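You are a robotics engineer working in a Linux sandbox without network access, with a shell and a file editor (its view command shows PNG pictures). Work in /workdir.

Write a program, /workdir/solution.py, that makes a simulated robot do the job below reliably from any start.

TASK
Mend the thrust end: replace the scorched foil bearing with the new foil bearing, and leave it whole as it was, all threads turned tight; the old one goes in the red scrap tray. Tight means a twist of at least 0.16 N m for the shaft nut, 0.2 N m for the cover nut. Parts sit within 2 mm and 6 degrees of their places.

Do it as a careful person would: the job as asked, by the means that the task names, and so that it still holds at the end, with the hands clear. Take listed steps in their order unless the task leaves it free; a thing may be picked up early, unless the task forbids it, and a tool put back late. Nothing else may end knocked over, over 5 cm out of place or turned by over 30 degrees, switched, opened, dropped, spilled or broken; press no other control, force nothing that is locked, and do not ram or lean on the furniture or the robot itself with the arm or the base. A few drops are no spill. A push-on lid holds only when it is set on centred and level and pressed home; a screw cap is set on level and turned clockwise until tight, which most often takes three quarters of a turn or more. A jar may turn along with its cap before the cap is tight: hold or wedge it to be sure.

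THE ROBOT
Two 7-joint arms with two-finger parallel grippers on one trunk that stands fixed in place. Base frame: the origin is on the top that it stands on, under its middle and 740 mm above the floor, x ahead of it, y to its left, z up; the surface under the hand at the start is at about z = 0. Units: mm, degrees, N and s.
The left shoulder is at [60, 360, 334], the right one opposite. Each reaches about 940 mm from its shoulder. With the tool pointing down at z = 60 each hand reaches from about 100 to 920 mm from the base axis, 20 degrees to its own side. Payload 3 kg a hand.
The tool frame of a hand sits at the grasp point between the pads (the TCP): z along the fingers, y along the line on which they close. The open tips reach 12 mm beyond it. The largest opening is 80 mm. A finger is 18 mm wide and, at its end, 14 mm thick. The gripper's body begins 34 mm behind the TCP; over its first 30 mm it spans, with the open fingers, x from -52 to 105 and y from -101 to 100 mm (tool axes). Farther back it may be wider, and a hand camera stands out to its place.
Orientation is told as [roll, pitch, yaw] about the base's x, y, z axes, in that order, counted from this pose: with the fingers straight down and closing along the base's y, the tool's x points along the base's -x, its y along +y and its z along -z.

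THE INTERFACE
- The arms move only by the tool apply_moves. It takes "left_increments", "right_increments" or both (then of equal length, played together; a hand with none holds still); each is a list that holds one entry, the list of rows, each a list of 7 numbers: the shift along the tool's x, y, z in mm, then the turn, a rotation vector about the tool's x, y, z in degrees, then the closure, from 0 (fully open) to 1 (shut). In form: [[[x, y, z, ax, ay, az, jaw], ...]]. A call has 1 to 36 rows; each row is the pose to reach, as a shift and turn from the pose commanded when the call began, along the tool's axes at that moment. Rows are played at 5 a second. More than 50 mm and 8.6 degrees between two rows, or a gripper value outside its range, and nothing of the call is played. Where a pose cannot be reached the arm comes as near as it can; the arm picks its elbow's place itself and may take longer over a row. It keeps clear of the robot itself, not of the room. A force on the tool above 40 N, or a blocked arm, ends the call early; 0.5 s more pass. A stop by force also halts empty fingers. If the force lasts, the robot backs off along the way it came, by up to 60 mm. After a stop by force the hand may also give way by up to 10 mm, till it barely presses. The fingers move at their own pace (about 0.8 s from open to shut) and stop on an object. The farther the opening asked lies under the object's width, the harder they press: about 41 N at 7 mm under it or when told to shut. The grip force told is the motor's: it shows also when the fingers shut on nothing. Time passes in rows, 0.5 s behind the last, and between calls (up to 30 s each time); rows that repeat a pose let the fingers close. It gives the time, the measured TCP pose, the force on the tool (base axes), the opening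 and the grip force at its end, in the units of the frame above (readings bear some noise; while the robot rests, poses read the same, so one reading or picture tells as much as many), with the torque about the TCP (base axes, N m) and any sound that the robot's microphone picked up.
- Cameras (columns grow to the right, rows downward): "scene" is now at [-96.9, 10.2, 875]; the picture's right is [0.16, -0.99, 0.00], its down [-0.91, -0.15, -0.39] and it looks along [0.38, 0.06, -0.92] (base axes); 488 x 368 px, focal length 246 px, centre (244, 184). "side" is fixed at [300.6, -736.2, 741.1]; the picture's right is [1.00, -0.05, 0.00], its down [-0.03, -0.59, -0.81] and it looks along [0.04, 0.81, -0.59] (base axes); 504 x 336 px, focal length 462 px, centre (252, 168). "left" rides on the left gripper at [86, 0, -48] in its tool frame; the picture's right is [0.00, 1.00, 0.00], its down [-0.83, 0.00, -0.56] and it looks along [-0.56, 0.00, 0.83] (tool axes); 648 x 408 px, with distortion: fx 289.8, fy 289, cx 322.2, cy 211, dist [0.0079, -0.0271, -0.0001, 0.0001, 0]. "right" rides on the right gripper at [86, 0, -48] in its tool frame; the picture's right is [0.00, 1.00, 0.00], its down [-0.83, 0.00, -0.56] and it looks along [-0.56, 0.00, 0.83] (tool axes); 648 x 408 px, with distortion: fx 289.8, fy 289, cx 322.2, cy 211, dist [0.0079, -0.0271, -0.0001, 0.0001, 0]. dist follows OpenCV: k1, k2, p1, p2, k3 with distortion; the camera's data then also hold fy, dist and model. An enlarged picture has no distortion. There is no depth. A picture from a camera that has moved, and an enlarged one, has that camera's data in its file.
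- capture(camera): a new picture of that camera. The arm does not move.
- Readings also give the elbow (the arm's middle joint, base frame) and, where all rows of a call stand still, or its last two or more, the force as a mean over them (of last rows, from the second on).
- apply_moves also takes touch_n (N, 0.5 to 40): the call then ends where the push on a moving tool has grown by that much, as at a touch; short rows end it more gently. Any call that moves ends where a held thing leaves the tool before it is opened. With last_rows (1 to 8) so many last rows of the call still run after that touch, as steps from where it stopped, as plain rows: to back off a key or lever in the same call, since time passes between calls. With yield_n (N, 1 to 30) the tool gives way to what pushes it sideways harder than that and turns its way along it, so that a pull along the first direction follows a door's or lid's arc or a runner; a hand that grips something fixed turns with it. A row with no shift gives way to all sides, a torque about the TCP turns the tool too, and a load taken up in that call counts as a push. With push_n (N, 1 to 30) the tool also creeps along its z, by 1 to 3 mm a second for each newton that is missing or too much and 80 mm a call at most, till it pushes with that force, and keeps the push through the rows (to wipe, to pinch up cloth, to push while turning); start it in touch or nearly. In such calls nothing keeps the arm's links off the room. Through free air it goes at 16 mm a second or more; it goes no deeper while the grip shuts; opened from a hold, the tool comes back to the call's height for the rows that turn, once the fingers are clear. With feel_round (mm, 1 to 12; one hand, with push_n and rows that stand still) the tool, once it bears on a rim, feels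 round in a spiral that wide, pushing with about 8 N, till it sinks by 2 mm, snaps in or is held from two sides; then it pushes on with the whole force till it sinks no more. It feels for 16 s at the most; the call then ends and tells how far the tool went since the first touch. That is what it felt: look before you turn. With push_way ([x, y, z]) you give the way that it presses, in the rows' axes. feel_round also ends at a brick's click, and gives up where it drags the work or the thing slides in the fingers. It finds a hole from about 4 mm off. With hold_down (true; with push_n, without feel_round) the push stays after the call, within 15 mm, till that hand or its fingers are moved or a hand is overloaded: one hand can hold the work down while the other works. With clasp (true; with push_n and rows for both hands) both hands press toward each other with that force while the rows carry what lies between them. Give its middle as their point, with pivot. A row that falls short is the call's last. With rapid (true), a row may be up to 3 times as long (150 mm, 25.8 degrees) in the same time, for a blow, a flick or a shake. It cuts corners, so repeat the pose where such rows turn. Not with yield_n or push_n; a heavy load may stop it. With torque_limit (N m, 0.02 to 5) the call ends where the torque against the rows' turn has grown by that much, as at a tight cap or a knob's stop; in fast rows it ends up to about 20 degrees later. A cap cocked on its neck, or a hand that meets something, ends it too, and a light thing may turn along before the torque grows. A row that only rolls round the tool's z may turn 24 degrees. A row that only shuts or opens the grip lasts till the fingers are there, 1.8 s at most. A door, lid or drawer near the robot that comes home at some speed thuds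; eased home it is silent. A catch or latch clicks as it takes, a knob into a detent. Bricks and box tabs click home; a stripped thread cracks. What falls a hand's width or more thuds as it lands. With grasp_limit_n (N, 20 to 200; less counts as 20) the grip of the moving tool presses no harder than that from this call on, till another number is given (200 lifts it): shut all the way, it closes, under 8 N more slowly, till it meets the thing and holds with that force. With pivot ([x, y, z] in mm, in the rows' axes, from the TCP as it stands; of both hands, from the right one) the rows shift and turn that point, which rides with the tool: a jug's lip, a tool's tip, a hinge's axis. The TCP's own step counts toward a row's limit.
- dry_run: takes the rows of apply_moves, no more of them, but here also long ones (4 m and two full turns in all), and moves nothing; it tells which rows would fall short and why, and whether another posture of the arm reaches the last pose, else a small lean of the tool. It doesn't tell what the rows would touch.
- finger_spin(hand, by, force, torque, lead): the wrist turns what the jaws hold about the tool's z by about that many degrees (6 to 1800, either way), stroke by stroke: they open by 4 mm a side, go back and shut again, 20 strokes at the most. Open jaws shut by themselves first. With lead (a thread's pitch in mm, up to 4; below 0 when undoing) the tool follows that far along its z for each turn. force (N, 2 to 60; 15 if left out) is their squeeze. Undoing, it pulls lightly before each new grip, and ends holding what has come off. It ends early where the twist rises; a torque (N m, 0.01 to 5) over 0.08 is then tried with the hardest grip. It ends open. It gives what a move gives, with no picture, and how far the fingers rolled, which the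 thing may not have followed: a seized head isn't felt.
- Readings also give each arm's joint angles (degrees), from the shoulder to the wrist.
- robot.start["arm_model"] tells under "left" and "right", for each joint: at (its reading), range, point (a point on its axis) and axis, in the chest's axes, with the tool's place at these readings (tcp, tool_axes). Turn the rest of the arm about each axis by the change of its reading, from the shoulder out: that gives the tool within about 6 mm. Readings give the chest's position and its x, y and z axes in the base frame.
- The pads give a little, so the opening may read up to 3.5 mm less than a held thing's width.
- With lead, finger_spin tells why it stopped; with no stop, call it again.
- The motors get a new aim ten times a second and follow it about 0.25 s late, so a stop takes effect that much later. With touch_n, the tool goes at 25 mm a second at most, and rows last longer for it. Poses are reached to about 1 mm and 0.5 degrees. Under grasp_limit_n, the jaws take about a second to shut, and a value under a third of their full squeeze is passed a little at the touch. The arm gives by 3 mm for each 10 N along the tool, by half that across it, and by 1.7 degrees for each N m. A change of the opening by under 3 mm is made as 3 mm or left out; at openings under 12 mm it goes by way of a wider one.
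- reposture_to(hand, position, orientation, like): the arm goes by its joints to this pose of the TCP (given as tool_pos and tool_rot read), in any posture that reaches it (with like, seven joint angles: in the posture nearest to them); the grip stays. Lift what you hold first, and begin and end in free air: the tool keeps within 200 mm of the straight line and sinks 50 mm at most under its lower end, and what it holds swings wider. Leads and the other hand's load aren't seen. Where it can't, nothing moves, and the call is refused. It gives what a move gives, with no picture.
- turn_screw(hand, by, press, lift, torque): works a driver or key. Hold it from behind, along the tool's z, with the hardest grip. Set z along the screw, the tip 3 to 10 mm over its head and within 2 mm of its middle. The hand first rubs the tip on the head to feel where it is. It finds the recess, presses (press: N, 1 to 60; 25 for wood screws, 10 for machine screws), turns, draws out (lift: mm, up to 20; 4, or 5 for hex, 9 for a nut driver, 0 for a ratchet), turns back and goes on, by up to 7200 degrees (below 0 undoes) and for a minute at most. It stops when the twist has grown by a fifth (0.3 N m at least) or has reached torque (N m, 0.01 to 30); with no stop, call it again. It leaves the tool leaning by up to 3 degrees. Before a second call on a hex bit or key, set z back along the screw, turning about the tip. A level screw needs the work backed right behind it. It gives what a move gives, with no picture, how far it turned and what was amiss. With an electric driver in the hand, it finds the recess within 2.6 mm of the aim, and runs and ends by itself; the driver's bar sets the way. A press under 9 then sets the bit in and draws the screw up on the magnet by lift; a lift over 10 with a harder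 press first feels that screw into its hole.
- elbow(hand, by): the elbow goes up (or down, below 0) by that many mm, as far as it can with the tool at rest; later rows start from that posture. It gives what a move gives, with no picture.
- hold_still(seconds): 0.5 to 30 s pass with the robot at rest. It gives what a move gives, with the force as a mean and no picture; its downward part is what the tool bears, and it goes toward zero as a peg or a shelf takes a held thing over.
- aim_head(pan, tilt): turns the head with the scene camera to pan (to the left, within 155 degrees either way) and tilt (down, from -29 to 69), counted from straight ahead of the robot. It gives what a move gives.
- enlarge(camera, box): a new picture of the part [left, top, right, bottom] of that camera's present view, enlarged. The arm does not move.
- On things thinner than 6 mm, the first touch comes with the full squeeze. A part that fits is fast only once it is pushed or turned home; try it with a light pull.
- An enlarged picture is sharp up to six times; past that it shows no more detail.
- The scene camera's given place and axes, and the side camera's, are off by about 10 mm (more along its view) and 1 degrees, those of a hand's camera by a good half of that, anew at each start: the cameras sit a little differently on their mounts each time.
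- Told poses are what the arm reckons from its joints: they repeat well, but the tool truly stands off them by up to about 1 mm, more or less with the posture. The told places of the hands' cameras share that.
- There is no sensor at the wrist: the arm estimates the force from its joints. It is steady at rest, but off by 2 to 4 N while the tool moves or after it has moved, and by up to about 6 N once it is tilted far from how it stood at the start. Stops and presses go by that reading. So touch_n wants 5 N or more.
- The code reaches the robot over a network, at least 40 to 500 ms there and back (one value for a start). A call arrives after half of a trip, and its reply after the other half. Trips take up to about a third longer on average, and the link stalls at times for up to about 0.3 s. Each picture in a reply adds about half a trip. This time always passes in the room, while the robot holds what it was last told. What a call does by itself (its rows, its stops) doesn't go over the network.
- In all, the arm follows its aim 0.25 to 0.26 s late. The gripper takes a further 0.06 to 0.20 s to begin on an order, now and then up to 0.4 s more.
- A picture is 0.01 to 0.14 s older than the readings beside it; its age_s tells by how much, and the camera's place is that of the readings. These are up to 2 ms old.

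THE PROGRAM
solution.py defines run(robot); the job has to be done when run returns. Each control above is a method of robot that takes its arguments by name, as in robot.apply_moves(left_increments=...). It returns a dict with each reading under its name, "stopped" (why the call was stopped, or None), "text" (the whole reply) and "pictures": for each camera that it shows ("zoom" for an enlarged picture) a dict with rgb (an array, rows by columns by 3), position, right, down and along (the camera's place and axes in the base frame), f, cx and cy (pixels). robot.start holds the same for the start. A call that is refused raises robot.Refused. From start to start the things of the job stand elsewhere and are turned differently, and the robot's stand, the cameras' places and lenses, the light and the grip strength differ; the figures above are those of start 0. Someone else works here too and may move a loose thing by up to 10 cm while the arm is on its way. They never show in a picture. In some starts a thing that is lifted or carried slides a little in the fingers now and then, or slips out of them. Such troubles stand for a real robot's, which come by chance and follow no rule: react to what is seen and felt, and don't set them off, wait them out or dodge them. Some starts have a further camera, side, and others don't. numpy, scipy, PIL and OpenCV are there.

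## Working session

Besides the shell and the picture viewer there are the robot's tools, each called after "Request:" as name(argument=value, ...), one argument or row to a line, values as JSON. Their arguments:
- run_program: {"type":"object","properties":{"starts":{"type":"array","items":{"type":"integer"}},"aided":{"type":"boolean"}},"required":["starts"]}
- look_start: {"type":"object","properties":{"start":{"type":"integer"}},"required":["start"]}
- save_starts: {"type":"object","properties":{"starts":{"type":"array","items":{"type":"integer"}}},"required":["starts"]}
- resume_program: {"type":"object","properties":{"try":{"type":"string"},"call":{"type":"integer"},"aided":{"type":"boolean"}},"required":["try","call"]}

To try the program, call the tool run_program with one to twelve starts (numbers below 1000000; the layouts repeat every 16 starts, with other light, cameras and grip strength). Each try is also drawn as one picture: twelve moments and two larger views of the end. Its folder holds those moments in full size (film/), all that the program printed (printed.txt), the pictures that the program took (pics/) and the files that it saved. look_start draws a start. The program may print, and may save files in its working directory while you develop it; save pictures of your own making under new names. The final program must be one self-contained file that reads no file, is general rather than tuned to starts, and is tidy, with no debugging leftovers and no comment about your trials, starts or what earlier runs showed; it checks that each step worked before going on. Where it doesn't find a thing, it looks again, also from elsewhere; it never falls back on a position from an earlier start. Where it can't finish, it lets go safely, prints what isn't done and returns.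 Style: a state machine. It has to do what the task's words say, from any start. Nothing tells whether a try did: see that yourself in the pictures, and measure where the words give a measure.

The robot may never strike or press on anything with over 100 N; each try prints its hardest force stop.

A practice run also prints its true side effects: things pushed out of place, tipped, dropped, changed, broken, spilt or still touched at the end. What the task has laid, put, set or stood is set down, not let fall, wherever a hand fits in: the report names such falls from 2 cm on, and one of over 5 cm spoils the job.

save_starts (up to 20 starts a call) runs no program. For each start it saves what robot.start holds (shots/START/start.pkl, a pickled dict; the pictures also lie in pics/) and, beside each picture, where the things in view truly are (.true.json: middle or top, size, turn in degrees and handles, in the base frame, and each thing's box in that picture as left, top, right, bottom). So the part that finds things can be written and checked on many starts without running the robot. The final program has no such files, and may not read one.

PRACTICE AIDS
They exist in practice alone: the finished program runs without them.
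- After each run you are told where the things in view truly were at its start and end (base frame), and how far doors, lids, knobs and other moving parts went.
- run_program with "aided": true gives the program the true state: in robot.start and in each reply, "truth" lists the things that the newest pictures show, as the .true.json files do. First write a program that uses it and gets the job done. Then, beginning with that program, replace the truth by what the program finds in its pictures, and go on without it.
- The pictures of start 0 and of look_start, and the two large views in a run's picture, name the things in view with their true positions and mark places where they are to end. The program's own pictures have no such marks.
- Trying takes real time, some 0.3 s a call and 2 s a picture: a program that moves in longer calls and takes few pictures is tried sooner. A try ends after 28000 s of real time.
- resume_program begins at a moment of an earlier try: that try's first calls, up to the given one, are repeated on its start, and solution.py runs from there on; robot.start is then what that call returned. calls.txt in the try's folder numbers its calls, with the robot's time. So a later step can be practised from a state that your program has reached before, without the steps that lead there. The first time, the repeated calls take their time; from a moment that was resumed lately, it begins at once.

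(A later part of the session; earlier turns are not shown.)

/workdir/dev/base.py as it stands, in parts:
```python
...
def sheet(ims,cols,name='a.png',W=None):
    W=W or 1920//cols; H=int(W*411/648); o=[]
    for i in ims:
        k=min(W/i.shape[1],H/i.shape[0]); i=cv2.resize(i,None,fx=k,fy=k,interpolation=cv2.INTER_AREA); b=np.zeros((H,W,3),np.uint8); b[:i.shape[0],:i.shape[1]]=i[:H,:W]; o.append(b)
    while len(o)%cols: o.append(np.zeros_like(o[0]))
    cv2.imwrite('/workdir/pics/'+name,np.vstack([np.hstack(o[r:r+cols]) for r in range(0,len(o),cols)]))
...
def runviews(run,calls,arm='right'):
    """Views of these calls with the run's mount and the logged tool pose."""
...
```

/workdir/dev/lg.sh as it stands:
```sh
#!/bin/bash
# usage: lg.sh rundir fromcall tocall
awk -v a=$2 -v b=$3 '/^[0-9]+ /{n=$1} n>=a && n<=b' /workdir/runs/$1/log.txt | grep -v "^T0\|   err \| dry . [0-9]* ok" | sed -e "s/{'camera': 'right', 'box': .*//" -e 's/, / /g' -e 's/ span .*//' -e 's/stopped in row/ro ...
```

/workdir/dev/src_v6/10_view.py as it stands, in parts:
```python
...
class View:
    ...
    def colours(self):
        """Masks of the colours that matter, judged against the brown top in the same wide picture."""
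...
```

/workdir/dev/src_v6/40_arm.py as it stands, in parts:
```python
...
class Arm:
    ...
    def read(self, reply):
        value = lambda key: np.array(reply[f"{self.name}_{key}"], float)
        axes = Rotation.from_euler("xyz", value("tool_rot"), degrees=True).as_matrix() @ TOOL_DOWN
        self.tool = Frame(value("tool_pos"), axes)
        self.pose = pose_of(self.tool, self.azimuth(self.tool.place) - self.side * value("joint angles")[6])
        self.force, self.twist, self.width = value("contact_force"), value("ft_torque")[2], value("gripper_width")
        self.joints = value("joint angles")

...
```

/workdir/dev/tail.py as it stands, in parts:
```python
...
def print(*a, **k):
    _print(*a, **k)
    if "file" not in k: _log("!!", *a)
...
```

```bash
cd /workdir && cat dev/t18.py dev/t19.py; cat dev/drops.py; python3 dev/drops.py 027 2>&1 | cut -c1-200 | head -90
```

```text
exec(open('/workdir/dev/t15.py').read().split("if __name__")[0])
def remap(run):
    j=mkjob(run); m=files(run); c=[k for k in m if m[k].endswith('_right.png')][:5]
    d=glob.glob(f'/workdir/runs/{run}')[0]; mount=pickle.load(open(d+'/room.pkl','rb'))['mount']
    j.room.survey([View(loadpic(m[k][:-4]),mount) for k in c]); return j
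if __name__=='__main__':
  rng=np.random.default_rng(0)
  for run in sys.argv[1:]:
    j=remap(run); R=j.room; j.right.aim=pose_at((400,-200,300),60); j.left.aim=pose_at((400,200,300),-60); out=[]
    for p in j.strip_order[:5]:
        pl=next(R.free_spots(p,[j.right],j.cover if p in j.nuts else None)); p.frame=Frame(pl); p.status=LOOSE; out.append(f'{p.name.split()[0]}{pl[:2].astype(int)}')
    j.runner.askew=True; print(run,*out,'askew',next(R.free_spots(j.runner,[j.right]))[:2]); j.runner.askew=False
    for where in ('easel','housing','plate','tray'):
      res=[]
      for p in (j.nuts[0],j.runner,j.new,j.cover):
        keep=p.frame
        for tilt in p.shape.tilts:
            fs=p.shape.postures(np.zeros(3),[tilt]); f=fs[rng.integers(len(fs))]; pts=f.outward(p.shape.points)
            if where=='easel': n=-R.easel.axes[:,0]; base=R.easel.outward([-EASEL_HALF[0],rng.uniform(-150,150),0]); z=0
            elif where=='housing':
                if p is not j.nuts[0]: continue
                n=direction(rng.uniform(0,360)); base=R.fixture.place+62*n; z=8
            elif where=='plate': n=direction(90.*rng.integers(4)); base=R.fixture.place+85*n+np.cross(n,UP)*rng.uniform(-60,60); z=0
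            else: n=R.fixture.place-R.tray.place; k=abs(n@R.tray.axes[:,:2]).argmax(); n=R.tray.axes[:,k]*np.sign(n@R.tray.axes[:,k]); base=R.tray.place+n*TRAY_HALF[k]; z=0
            p.frame=Frame(f.place+base+n*(0.5-(pts@n).min())+z*UP,f.axes); o='--'
            for j.arm in j.arms:
                pose=j.grasp_pose(p)
                if pose is not None:
                    skew=abs(p.frame.axes[:,2]@tool_axes(pose)[:,1]); o=f'{j.arm.name[0]}{np.hypot(*pose[4:]):.0f}'+('s' if skew>.36 else ''); break
            res.append(f'{p.name.split()[-1][:3]}{tilt}:{o}')
        p.frame=keep
      print('   ',where,*res)
exec(open('/workdir/dev/t15.py').read().split("if __name__")[0])
for run in sys.argv[1:]:
    j=mkjob(run); R=j.room; j.right.aim=pose_at((400,-200,300),60); j.left.aim=pose_at((400,200,300),-60); out=[]
    for p in j.strip_order[:5]:
        pl=next(R.free_spots(p,[j.right],j.cover if p in j.nuts else None)); p.frame=Frame(pl); p.status=LOOSE; out.append(f'{p.name[:2]}{pl[0]:.0f},{pl[1]:.0f}')
    p=j.old; arm=j.right; arm.tool=Frame(p.frame.place+30.5*UP,TOOL_DOWN); arm.aim=pose_at(arm.tool.place,0); j.take_up(p,p.frame); arm.aim=pose_at((400,-200,300),60)
    t=j.tray_pose(p); sh=[next(R.free_spots(p,j.arms),None)]; p.askew=True; sh.append(next(R.free_spots(p,j.arms),None))
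    print(run[4:],*out,'tray',None if t is None else np.round(t[[0,1,3,4,5]]),'shared',*[None if s is None else s[:2] for s in sh])
import sys,glob,re
for d in sorted(glob.glob(f'/workdir/runs/{sys.argv[1]}_start*'),key=lambda x:int(x.split('start')[1])):
    L=open(d+'/log.txt').read().split('\n'); n=0; print('#',d.split('/')[-1]); cur=None; out=[]
    for l in L:
        m=re.match(r'(\d+) ',l)
        if m: n=int(m[1])
        if l.startswith('DROP'): out.append(f'\n [{n}] '+re.sub(r' at .*','',l[5:])+':')
        elif l.startswith('!!'): out.append(f'\n    !{n} '+l[3:90])
        elif l.startswith('LIES') and out: out.append(' '+l[5:])
    print(''.join(out).lstrip('\n'))
# 027_start48
 [133] cover tilted: cover(354,324,40)t0
 [311] new bearing tilted: new(323,-158,15)t0
 [403] runner tilted: runne(423,150,10)t180 runne(490,-385,15)t137 runne(536,-404,10)t0
 [673] cover plain: cover(347,274,40)t0
 [807] left cover nut plain: left(293,20,78)t0
    !829 fetch (left cover nut): it is not where it was left(293,19,78)t0 left(509,-382,8)t0
    !875 fetch (left cover nut): it is not where it was left(590,-336,8)t0 left(510,-391,8)t0
    !1004 The bearing is replaced and all threads are tight.
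# 027_start49
 [139] cover plain: cover(347,-120,40)t0
 [267] new bearing tilted: new(93,139,15)t0
 [362] runner plain: runne(423,71,10)t0
 [500] cover tilted: cover(303,-264,37)t134 cover(528,-401,34)t90 cover(544,-400,40)t0
 [685] left cover nut plain: left(333,101,18)t1
    !722 MOVED red scrap tray [300.0, 340.0, 18.0] [300.0, 342.0, 18.0] left(359,212,8)t0
    !776 The bearing is replaced and all threads are tight.
# 027_start51
    !78 stow (right cover nut): out of reach right(570,-331,7)t0
 [168] cover tilted: cover(369,-401,35)t90
 [344] new bearing tilted: new(242,142,14)t1
    !396 plan (runner): the held thing left the tool runne(322,-171,10)t0 cover(410,-350,34)t90 cover(411,-351,35)t90 cover(410,-351,35)t90 cover(410,-351,34)t90 cover(410,-351,34)t90 cover(410,-349,3
    !1231 stow (cover): the held thing left the tool cover(423,-364,35)t90 cover(411,-350,34)t90
    !1287 stow (cover): the held thing left the tool cover(425,-366,35)t90
    !1302 fetch (cover): out of reach cover(425,-366,34)t90 cover(410,-353,40)t0
 [1353] cover plain:
    !1361 MOVED leaflet [527.0, 80.0, 133.0] [584.0, 74.0, 133.0] cover(436,-109,37)t135
    !1403 TIME CAP
    !1403 Not done: the cover is lying loose; the right cover nut is lying loose; the left cover 
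# 027_start53
 [135] cover tilted:
    !145 MOVED leaflet [520.0, -72.0, 133.0] [552.0, -70.0, 133.0] cover(423,-142,38)t134
 [312] new bearing plain:
    !376 search (new bearing): it is nowhere to be seen new(237,175,14)t0
 [419] runner plain: runne(258,57,80)t0 cover(504,-451,34)t90
    !573 fetch (cover): out of reach cover(504,-451,34)t90 cover(527,-456,40)t0
 [621] cover plain:
    !630 MOVED leaflet [552.0, -70.0, 133.0] [581.0, -73.0, 133.0] cover(388,-246,34)t90 cover(509,-434,40)t0
 [791] left cover nut tilted: left(372,157,8)t180WRONG[390.0, 190.0, 8.0]t0 left(309,217,13)t90 left(153,149,8)t0
    !950 The bearing is replaced and all threads are tight.
# 027_start55
 [136] cover plain:
    !145 MOVED leaflet [494.0, -35.0, 133.0] [517.0, -38.0, 133.0] cover(289,-151,37)t98 new(501,-440,15)t0
 [400] new bearing plain: new(443,-263,15)t180WRONG[500.0, -440.0, 15.0]t0
    !469 MOVED leaflet [517.0, -38.0, 133.0] [564.0, -43.0, 133.0] new(516,-454,22)t65 new(500,-450,15)t0
 [540] runner tilted: runne(349,122,10)t0 cover(495,-459,34)t90 cover(536,-461,40)t0
 [681] cover tilted:
    !691 MOVED leaflet [564.0, -43.0, 133.0] [568.0, -43.0, 133.0]
    !756 search (cover): it is nowhere to be seen cover(441,-143,34)t89
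    !824 stow (cover): there is no free place for it
    !830 stow (cover): there is no free place for it
    !833 stow (cover): there is no free place for it
    !836 stow (cover): there is no free place for it
    !839 stow (cover): there is no free place for it
    !842 stow (cover): there is no free place for it
    !845 stow (cover): there is no free place for it
    !845 give_up (cover): there is no free place for it
    !845 Not done: the cover is in the hand; the right cover nut is lying loose; the left cover 
# 027_start56
 [135] cover tilted: cover(387,101,40)t0 new(110,152,14)t1
 [289] new bearing plain: new(260,-30,78)t0P
 [329] runner plain: runne(406,-161,10)t0
 [461] cover tilted:
    !471 MOVED red scrap tray [250.0, 290.0, 18.0] [250.0, 292.0, 18.0] cover(234,169,37)t135 cover(500,-460,34)t90
    !553 fetch (cover): out of reach cover(500,-460,34)t90 cover(534,-468,40)t0
    !664 fetch (left cover nut): it is not where it was left(659,-455,13)t90 left(332,175,7)t0
 [754] left cover nut plain: left(353,139,8)t180WRONG[332.0, 175.0, 8.0]t0 left(262,160,13)t90 left(223,139,8)t0
    !913 The bearing is replaced and all threads are tight.
# 027_start58
 [144] cover tilted: cover(476,-272,35)t89
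 [321] new bearing plain:
    !390 search (new bearing): it is nowhere to be seen
    !444 search (new bearing): it is nowhere to be seen
    !505 search (new bearing): it is nowhere to be seen
    !566 search (new bearing): it is nowhere to be seen
    !627 search (new bearing): it is nowhere to be seen
    !688 search (new bearing): it is nowhere to be seen
    !749 search (new bearing): it is nowhere to be seen
    !749 Not done: the new bearing is not found; the runner is lying loose; the shaft nut is lyi
# 027_start59
 [135] cover tilted: cover(259,-31,40)t0
 [310] new bearing plain: new(257,130,85)t0
 [396] runner tilted: runne(380,-29,15)t136 runne(490,-230,16)t135 runne(515,-231,10)t0
 [628] cover plain: cover(383,-56,34)t90 cover(498,-269,40)t0
    !733 fetch (right cover nut): it is not where it was right(454,67,8)t0
    !789 fetch (right cover nut): neither hand can get at it right(454,67,8)t0
    !803 fetch (right cover nut): neither hand can get at it right(454,67,8)t0
    !817 fetch (right cover nut): neither hand can get at it right(454,67,8)t0
    !831 fetch (right cover nut): neither hand can get at it right(454,67,8)t0
    !847 fetch (right cover nut): neither hand can get at it right(454,67,8)t0
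```

```bash
cd /workdir && grep -n "^== \|GRASP" runs/027_start51/log.txt | sed -n 45,75p | cut -c1-150; awk '/^[0-9]+ /{n=$1} /^== STOW cover/{c++; if(c==4) print n}' runs/027_start51/log.txt
```

```text
1013:== STOW cover t 1001.7 real 1145
1026:== SEARCH cover t 1011.8 real 1157
1046:== FETCH cover t 1020.4 real 1175
1053:   GRASP right [ 439.22 -350.67   39.36   -0.03    0.01   20.  ] (18, 65.5, 80.0) 6.0s
1074:== STOW cover t 1050.3 real 1202
1087:== SEARCH cover t 1060.0 real 1213
1107:== FETCH cover t 1068.8 real 1225
1114:   GRASP right [ 438.81 -350.74   39.64    0.04   -0.01   20.  ] (18, 65.5, 80.0) 6.3s
1135:== STOW cover t 1099.6 real 1254
1148:== SEARCH cover t 1109.5 real 1264
1168:== FETCH cover t 1118.1 real 1279
1175:   GRASP right [ 438.6  -350.63   38.65   -0.23    0.08   20.  ] (18, 65.5, 80.0) 6.1s
1196:== STOW cover t 1148.5 real 1308
1209:== SEARCH cover t 1158.6 real 1319
1229:== FETCH cover t 1167.2 real 1331
1236:   GRASP right [ 438.8  -350.29   38.81    0.46   -0.16   20.  ] (18, 65.5, 80.0) 6.1s
1257:== STOW cover t 1197.0 real 1359
1270:== SEARCH cover t 1206.9 real 1370
1290:== FETCH cover t 1215.7 real 1382
1297:   GRASP right [ 439.08 -349.13   38.87    0.1    -0.03   20.  ] (18, 65.5, 80.0) 5.6s
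1318:== STOW cover t 1245.1 real 1411
1331:== SEARCH cover t 1255.2 real 1422
1351:== FETCH cover t 1263.9 real 1438
1358:   GRASP right [ 438.91 -350.45   39.06    0.05   -0.02   20.  ] (18, 65.5, 80.0) 6.2s
1379:== STOW cover t 1295.0 real 1468
1392:== SEARCH cover t 1304.7 real 1478
1412:== FETCH cover t 1313.5 real 1495
1419:   GRASP right [ 439.85 -350.29   39.4    -0.26    0.09   20.  ] (18, 65.5, 80.0) 6.4s
1440:== STOW cover t 1344.8 real 1524
1453:== SEARCH cover t 1354.6 real 1533
1473:== FETCH cover t 1363.2 real 1544
579
```

```bash
cd /workdir && sed -n 1046,1090p runs/027_start51/log.txt | grep -v "   err" | sed -e "s/{'camera': 'right', 'box': .*//" -e 's/, / /g' -e 's/ span .*//' -e 's/  */ /g'| cut -c1-230; cat > /tmp/k.py <<'E'
import pickle,numpy as np
np.set_printoptions(precision=2,suppress=True)
s=pickle.load(open('/workdir/shots/3/start.pkl','rb'))
for k,v in s['arm_model']['right'].items(): print(k,np.array(v).tolist())
print(s['right_joint angles'],s['right_tool_pos'],s['chest position'])
E
python3 /tmp/k.py
```

```text
== FETCH cover t 1020.4 real 1175
537 dry r 11 right hand would fall short: row 7 8 9 10 11 (row 7: the arm would meet the robot's body; short by 14.0 mm and 10.0 degrees; no clear posture reaches the last pose from here; it does with the tool
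538 dry r 10 right hand would fall short: row 6 7 8 9 10 (row 6: joint 4 5 at its end (1 is at the shoulder); short by 4.0 mm and 2.0 degrees; no clear posture reaches the last pose from here; it does with th
539 dry r 10 right hand would fall short: row 9 10 (row 9: the arm would meet the robot's body; short by 47.0 mm and 2.0 degrees; no clear posture reaches the last pose from here; it does with the tool turned by 
540 dry r 11 right hand would fall short: row 5 6 7 8 9 10 11 (row 5: the arm would meet the robot's body; short by 15.0 mm and 10.0 degrees; no clear posture reaches the last pose from here; it does with th
541 dry r 10 right hand would fall short: row 5 6 7 8 9 10 (row 5: the arm would meet the robot's body; short by 20.0 mm and 13.0 degrees; no clear posture reaches the last pose from here; it does with the to
542 dry r 19 ok
 GRASP right [ 439.22 -350.67 39.36 -0.03 0.01 20. ] (18 65.5 80.0) 6.0s
543 t=1033.2 r n=2 p [410.2 -350.2 189.9] [0.0 0.2 164.9] F [-2.2 0.4 1.2] Tz 0.22 w 80.0 g 0.1 q [14 -20 -14 164 -9 36 -157]
544 t=1039.5 r n=28 p [438.8 -350.4 154.5] [0.0 20.2 0.2] F [0.2 -0.1 -1.3] Tz 0.09 w 80.0 g 0.0 q [2 0 -1 146 0 55 1]
545 enlarge 
 truth thrust cover [410.0 -351.0 34.0] [-13.0 82.0] yaw -90.0 tilt 90
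 truth cover nut [330.0 110.0 8.0] [0.0 15.0] yaw -144.0 tilt 0
 truth cover nut [570.0 -331.0 8.0] [0.0 15.0] yaw 0.0 tilt 0
 fit COVER [ 450.28 -351.72 34.6 ] yaw -90.2 tilt 89.8 score 0.50 moved [-0.23 -1.04 0. ] g1 0.2s
546 t=1041.2 r n=4 p [439.2 -351.8 93.5] [0.0 20.2 -0.2] F [-1.1 1.5 0.5] Tz 0.08 w 80.0 g 0.1 q [2 9 -1 146 1 45 1]
547 enlarge 
 truth thrust cover [410.0 -351.0 34.0] [-13.0 82.0] yaw -90.0 tilt 90
 truth cover nut [330.0 110.0 8.0] [0.0 15.0] yaw -144.0 tilt 0
 truth cover nut [570.0 -331.0 8.0] [0.0 15.0] yaw 0.0 tilt 0
 fit COVER [ 450.19 -350.79 34.6 ] yaw -90.1 tilt 89.8 score 0.47 moved [-0.09 0.93 0. ] g1 0.1s
548 t=1042.5 r n=2 p [438.8 -351.2 93.7] [0.0 20.2 -0.2] F [-2.0 2.2 -0.7] Tz 0.09 w 80.0 g 0.1 q [2 9 -1 146 1 45 1]
549 t=1047.5 r n=22 {'touch_n': 8} p [438.4 -351.3 39.2] [0.0 20.2 -0.2] F [-1.1 2.3 -0.6] Tz 0.21 w 80.0 g 0.0 q [-1 18 2 145 0 37 1]
550 t=1048.9 r n=2 p [438.2 -351.1 39.1] [-0.3 19.9 -0.4] F [-1.7 2.1 -0.3] Tz 0.17 w 67.5 g 45.8 q [0 18 2 145 0 36 2]
551 t=1050.3 r n=4 p [438.6 -351.4 54.1] [0.0 20.0 -0.3] F [-1.7 0.1 -3.5] Tz 0.02 w 67.5 g 45.9 q [-1 16 2 146 0 39 1]
== STOW cover t 1050.3 real 1202
552 dry r 5 ok
553 t=1051.9 r n=3 p [437.5 -350.4 84.4] [0.0 20.0 -0.3] F [-1.3 2.3 -2.4] Tz -0.02 w 67.5 g 46.3 q [0 11 2 146 0 43 1]
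554 capture {'camera': 'right'}
 truth thrust cover [410.0 -350.0 80.0] [32.0 127.0] yaw -90.0 tilt 89
 truth cover nut [330.0 110.0 8.0] [0.0 15.0] yaw -144.0 tilt 0
 truth cover nut [570.0 -331.0 8.0] [0.0 15.0] yaw 0.0 tilt 0
555 t=1053.3 r n=3 p [438.3 -350.6 57.3] [0.0 19.8 0.3] F [-1.3 1.2 -2.3] Tz 0.21 w 67.5 g 45.6 q [0 15 2 146 0 39 1]
556 t=1057.2 r n=22 {'touch_n': 8} p [437.8 -350.6 39.0] [0.0 19.9 0.2] F [-0.6 1.8 -1.4] Tz 0.2 w 67.5 g 45.8 ["stopped in row 17 (right hand): the force on the tool changed by as much as was asked; the commanded pose now lies on
557 t=1058.4 r n=2 p [437.9 -350.6 39.0] [0.0 19.9 0.2] F [-0.3 1.6 0.1] Tz 0.24 w 80.0 g 0.0 q [0 18 2 145 0 36 1]
558 t=1060.0 r n=5 p [437.6 -350.4 88.8] [0.0 19.9 0.2] F [-0.8 1.3 0.1] Tz 0.14 w 80.0 g 0.1 q [0 10 2 146 0 44 1]
== SEARCH cover t 1060.0 real 1213
 examine [ 409.78 -350.41 34.67]
559 dry r 10 ok
560 t=1064.1 r n=16 p [410.0 -350.2 189.9] [-0.1 -0.1 65.0] F [-0.6 -1.3 -0.4] Tz 0.01 w 80.0 g 0.1 q [2 -20 -1 164 -1 36 -63]
at [24.9, -3.49, 4.61, 111.58, 0.29, 71.86, 29.45]
range [[-164.0, 164.0], [-99.0, 99.0], [-164.0, 164.0], [6.0, 174.0], [-164.0, 164.0], [-33.0, 179.0], [-209.0, 119.0]]
point [[60.0, -360.0, 0.0], [60.0, -360.0, 0.0], [42.6, -368.1, 315.4], [114.2, -327.5, 320.5], [454.3, -135.3, 279.6], [454.3, -135.3, 279.6], [531.0, -92.0, 172.6]]
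axis [[0.0, 0.0, 1.0], [-0.4211, 0.907, 0.0], [-0.0552, -0.0256, 0.9981], [-0.4925, 0.8703, -0.0049], [0.828, 0.4669, -0.3107], [-0.4912, 0.8711, 0.0], [0.0005, 0.0003, -1.0]]
slides [False, False, False, False, False, False, False]
tcp [531.0, -92.0, 72.6]
tool_axes [[-1.0, 0.0005, -0.0005], [0.0005, 1.0, 0.0003], [0.0005, 0.0003, -1.0]]
[24.9, -3.5, 4.6, 111.6, 0.3, 71.9, 29.4] [530.9, -92.1, 406.6] [-0.0, -0.1, 334.0]
```

```bash
cd /workdir && dev/lg.sh 027_start55 795 832 210 | grep -v "truth\|fit " | head -60; grep -n "^== \|LIES" runs/027_start55/log.txt | tail -40 | cut -c1-100 | head -24
```

```text
796 t=1736.4 r n=9 p [491.1 -422.9 82.3] [0.0 20.2 -10.1] F [-1.3 -1.7 -0.7] Tz 0.14 w 68.1 g 50.8 q [-31 19 22 135 -9 48 8]
797 capture {'camera': 'right'}
799 t=1740.6 r n=10 p [530.5 -396.3 82.9] [0.2 20.0 -39.6] F [-1.9 -0.4 -1.4] Tz 0.11 w 68.1 g 50.4 q [-31 22 23 130 3 46 29]
800 capture {'camera': 'right'}
802 t=1745.7 r n=14 p [503.7 -511.5 83.2] [0.0 19.8 9.6] F [-0.1 1.7 -1.5] Tz 0.15 w 68.1 g 50.6 q [-35 22 18 130 -21 50 -10]
803 capture {'camera': 'right'}
805 t=1750.3 r n=12 p [634.2 -442.5 82.5] [-0.2 20.0 -30.0] F [-2.6 -0.7 -3.1] Tz -0.01 w 68.1 g 50.2 q [-27 37 19 104 -6 60 24]
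806 capture {'camera': 'right'}
808 t=1755.0 r n=12 p [450.9 -392.7 82.7] [0.1 19.9 -9.7] F [-0.5 -1.0 -2.0] Tz 0.14 w 68.1 g 50.3 q [-30 14 24 144 -6 44 9]
809 capture {'camera': 'right'}
811 t=1760.1 r n=14 p [570.2 -401.9 82.6] [-0.1 19.8 -59.9] F [-3.0 1.1 -0.6] Tz -0.08 w 68.1 g 50.5 q [-29 26 21 125 9 44 43]
812 capture {'camera': 'right'}
814 t=1764.8 r n=12 p [438.6 -447.8 82.9] [0.1 20.2 -20.3] F [-1.0 -0.1 -1.4] Tz 0.23 w 68.1 g 50.0 q [-35 13 20 144 -3 44 9]
815 capture {'camera': 'right'}
817 t=1772.2 r n=26 p [515.7 -486.4 82.0] [-0.2 20.0 109.6] F [-3.3 0.6 -0.7] Tz 0.49 w 68.1 g 50.3 q [-34 17 16 142 -68 22 -65]
818 capture {'camera': 'right'}
820 t=1780.1 r n=28 p [481.3 -376.6 82.1] [0.0 19.8 -40.0] F [-2.6 0.9 -1.0] Tz 0.21 w 68.1 g 49.9 q [-30 16 23 141 7 41 28]
821 capture {'camera': 'right'}
823 t=1784.9 r n=12 p [432.5 -336.5 82.4] [0.1 20.0 -0.1] F [-1.3 -1.6 -2.1] Tz -0.04 w 68.1 g 50.5 q [-25 12 27 147 -6 43 8]
824 capture {'camera': 'right'}
!! stow (cover): there is no free place for it
== RECOVER cover t 1784.9 real 1856
825 t=1787.0 r n=0 {'seconds': 0.5} p [432.5 -336.6 82.4] [0.1 20.0 -0.1] F [-1.5 -1.4 -2.2] Tz -0.03 w 68.1 g 50.4 q [-25 12 27 147 -6 43 8]
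827 t=1788.7 r n=2 p [432.4 -336.5 83.9] [0.1 20.0 -0.1] F [-1.4 -1.0 -2.5] Tz 0.02 w 68.1 g 50.4 q [-26 11 27 147 -6 43 8]
== STOW cover t 1788.7 real 1860
829 t=1793.8 r n=17 p [260.3 -574.6 83.2] [0.2 20.1 40.0] F [-1.2 -2.3 -1.8] Tz 0.21 w 68.1 g 50.7 q [-48 -3 2 168 -52 26 -36]
830 capture {'camera': 'right'}
!! stow (cover): there is no free place for it
== RECOVER cover t 1793.8 real 1868
831 t=1795.8 r n=0 {'seconds': 0.5} p [260.4 -574.5 83.2] [0.2 20.0 40.0] F [-1.1 -2.3 -1.7] Tz 0.19 w 68.1 g 50.1 q [-48 -3 2 168 -52 26 -36]
944:== SEAT new bearing t 1088.6 real 1141
965:== FETCH runner t 1119.2 real 1179
993:== RECOVER runner t 1146.1 real 1201
998:== SEARCH runner t 1151.1 real 1204
1013:LIES runne(349,122,10)t0
1014:== FETCH runner t 1160.6 real 1216
1033:== SEAT runner t 1181.3 real 1232
1048:== FETCH shaft nut t 1199.0 real 1253
1067:== SEAT shaft nut t 1217.8 real 1267
1081:== TIGHTEN shaft nut t 1229.6 real 1281
1132:== FETCH cover t 1318.7 real 1372
1158:== STOW cover t 1350.9 real 1402
1171:== SEARCH cover t 1367.2 real 1421
1190:LIES cover(495,-459,34)t90
1191:== FETCH cover t 1375.9 real 1438
1214:== STOW cover t 1404.1 real 1459
1227:== SEARCH cover t 1419.8 real 1477
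1246:LIES cover(536,-461,40)t0
1247:== FETCH cover t 1431.2 real 1494
1279:== RECOVER cover t 1468.3 real 1522
1284:== SEARCH cover t 1473.4 real 1525
1466:== RECOVER cover t 1648.3 real 1690
1471:== SEARCH cover t 1658.4 real 1696
1490:LIES cover(441,-143,34)t89
```

View /workdir/runs/027_start55/film.png

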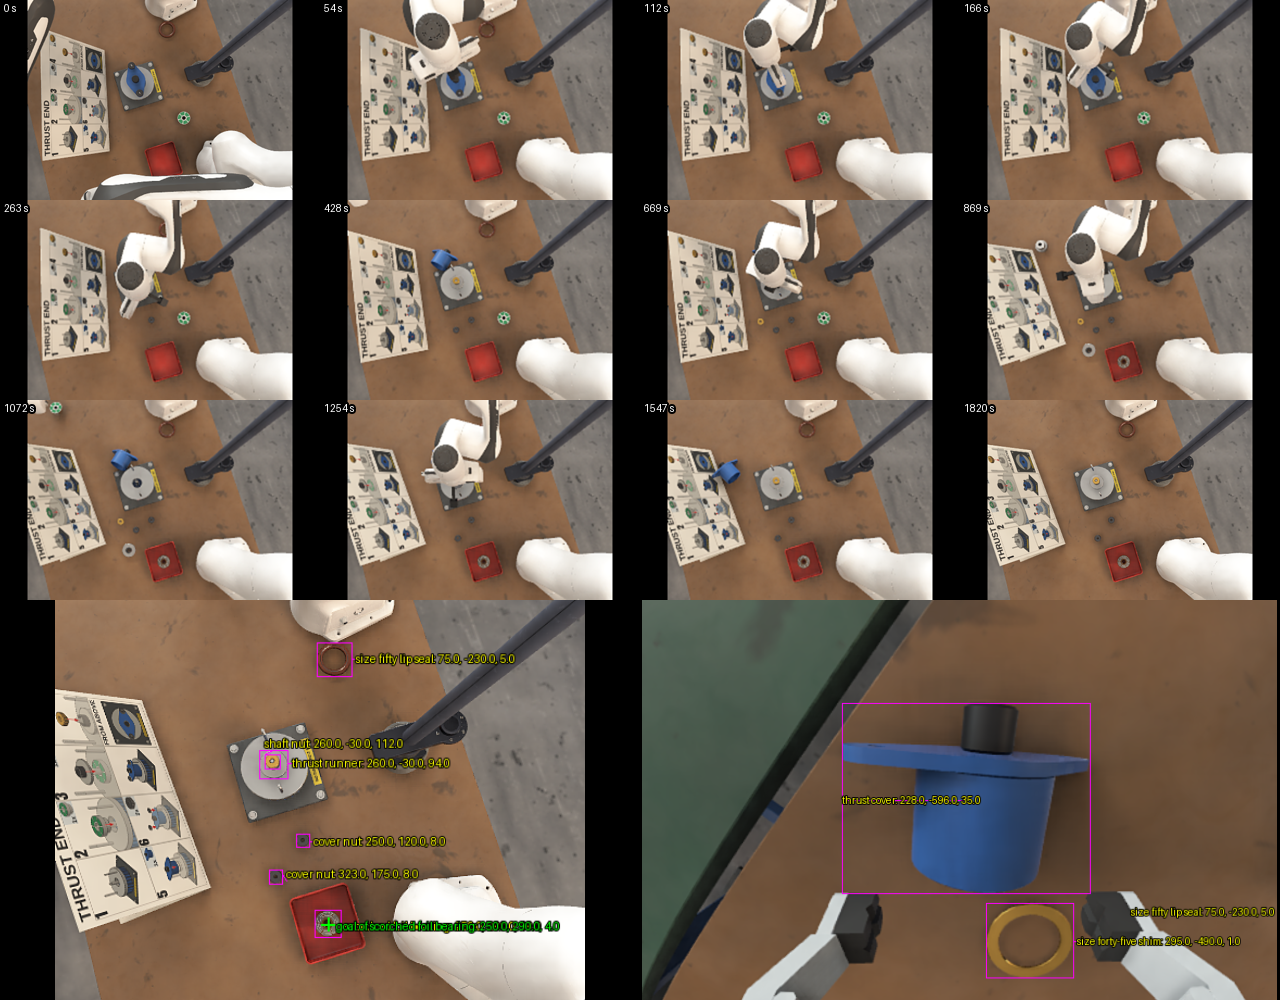

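```bash
cd /workdir && cat > dev/t23.py <<'E'
exec(open('/workdir/dev/base.py').read())
ims=[]
for v in runviews('027_start55',[797,803,812]):
    top=v.colours()['top']; ims+= [v.rgb[:,:,::-1].copy(), np.dstack([(top*255).astype(np.uint8)]*3)]
sheet(ims[::2]+ims[1::2],3,W=420)
E
python3 dev/t23.py
```

```text
(no output)
```

View /workdir/pics/a.png

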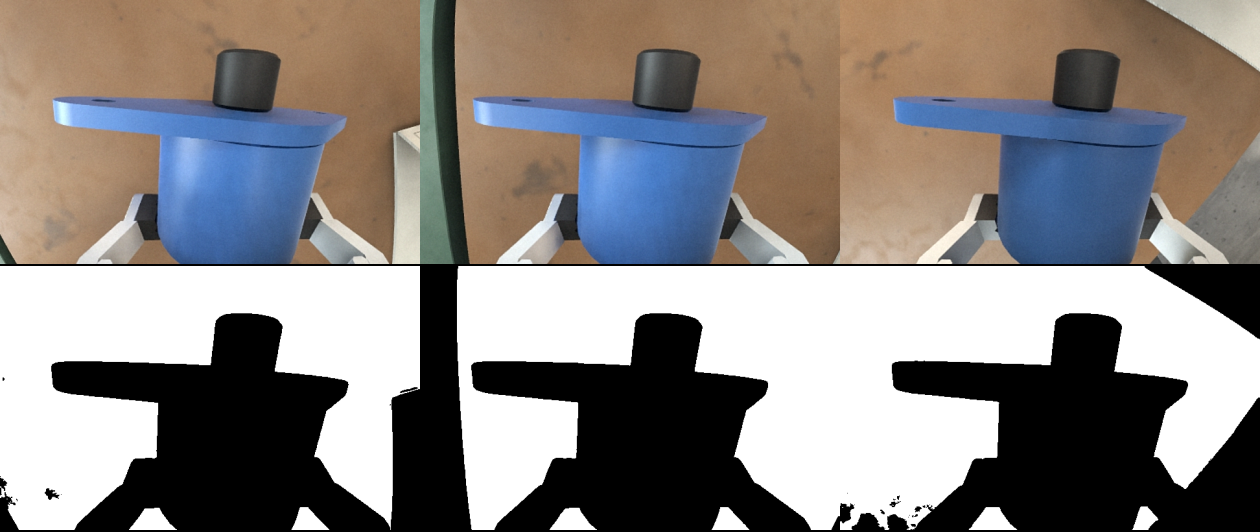

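```bash
cd /workdir && python3 dev/drops.py 027 | sed -n '/start61/,/start63/p' | cut -c1-170; grep -n "DROP\|EXAM\|examine\|peaks\|MOVED" runs/027_start61/log.txt | tail -32 | cut -c1-150; grep "truth thrust cover" runs/027_start61/log.txt | tail -1
```

```text
# 027_start61
    !79 stow (right cover nut): the held thing left the tool right(370,65,8)t180
 [184] cover plain:
    !193 MOVED leaflet [568.0, -164.0, 133.0] [658.0, -172.0, 133.0]
    !234 search (cover): it is nowhere to be seen
    !282 search (cover): it is nowhere to be seen
    !330 search (cover): it is nowhere to be seen
    !378 search (cover): it is nowhere to be seen
    !426 search (cover): it is nowhere to be seen
    !474 search (cover): it is nowhere to be seen
    !522 search (cover): it is nowhere to be seen
    !522 Not done: the scorched bearing is in its seat; the new bearing is lying loose; the cove
# 027_start63
468:   EXAM cover 0.16 false [231.79  -4.66 159.  ] 0
525:      peaks
533:   examine [ 322.2 -106.6  256.6]
550:   EXAM cover 0.00 false [ 322.2 -106.6  256.6] 0
551:   examine [260.43 -29.68  70.  ]
582:   EXAM cover 0.15 false [271.02 -41.72 107.46] 135
639:      peaks
647:   examine [ 322.2 -106.6  256.6]
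664:   EXAM cover 0.00 false [ 322.2 -106.6  256.6] 0
665:   examine [260.43 -29.68  70.  ]
696:   EXAM cover 0.15 false [266.9  -23.72 107.46] 135
753:      peaks
761:   examine [ 322.2 -106.6  256.6]
778:   EXAM cover 0.17 false [286.   -91.15  42.86] 88
779:   examine [260.43 -29.68  70.  ]
810:   EXAM cover 0.16 false [231.96  -4.95 159.  ] 0
867:      peaks
875:   examine [ 322.2 -106.6  256.6]
892:   EXAM cover 0.00 false [ 322.2 -106.6  256.6] 0
893:   examine [260.43 -29.68  70.  ]
924:   EXAM cover 0.15 false [273.67 -43.   107.46] 135
981:      peaks
989:   examine [ 322.2 -106.6  256.6]
1006:   EXAM cover 0.00 false [ 322.2 -106.6  256.6] 0
1007:   examine [260.43 -29.68  70.  ]
1038:   EXAM cover 0.15 false [273.89 -43.23 107.46] 135
1095:      peaks
1103:   examine [ 322.2 -106.6  256.6]
1120:   EXAM cover 0.17 false [281.9  -91.35  42.86] 88
1121:   examine [260.43 -29.68  70.  ]
1152:   EXAM cover 0.16 false [230.58  -5.61 159.  ] 0
1209:      peaks
      truth thrust cover [509.0, -2.0, 38.0] [-33.0, 108.0] yaw -17.0 tilt 135
```

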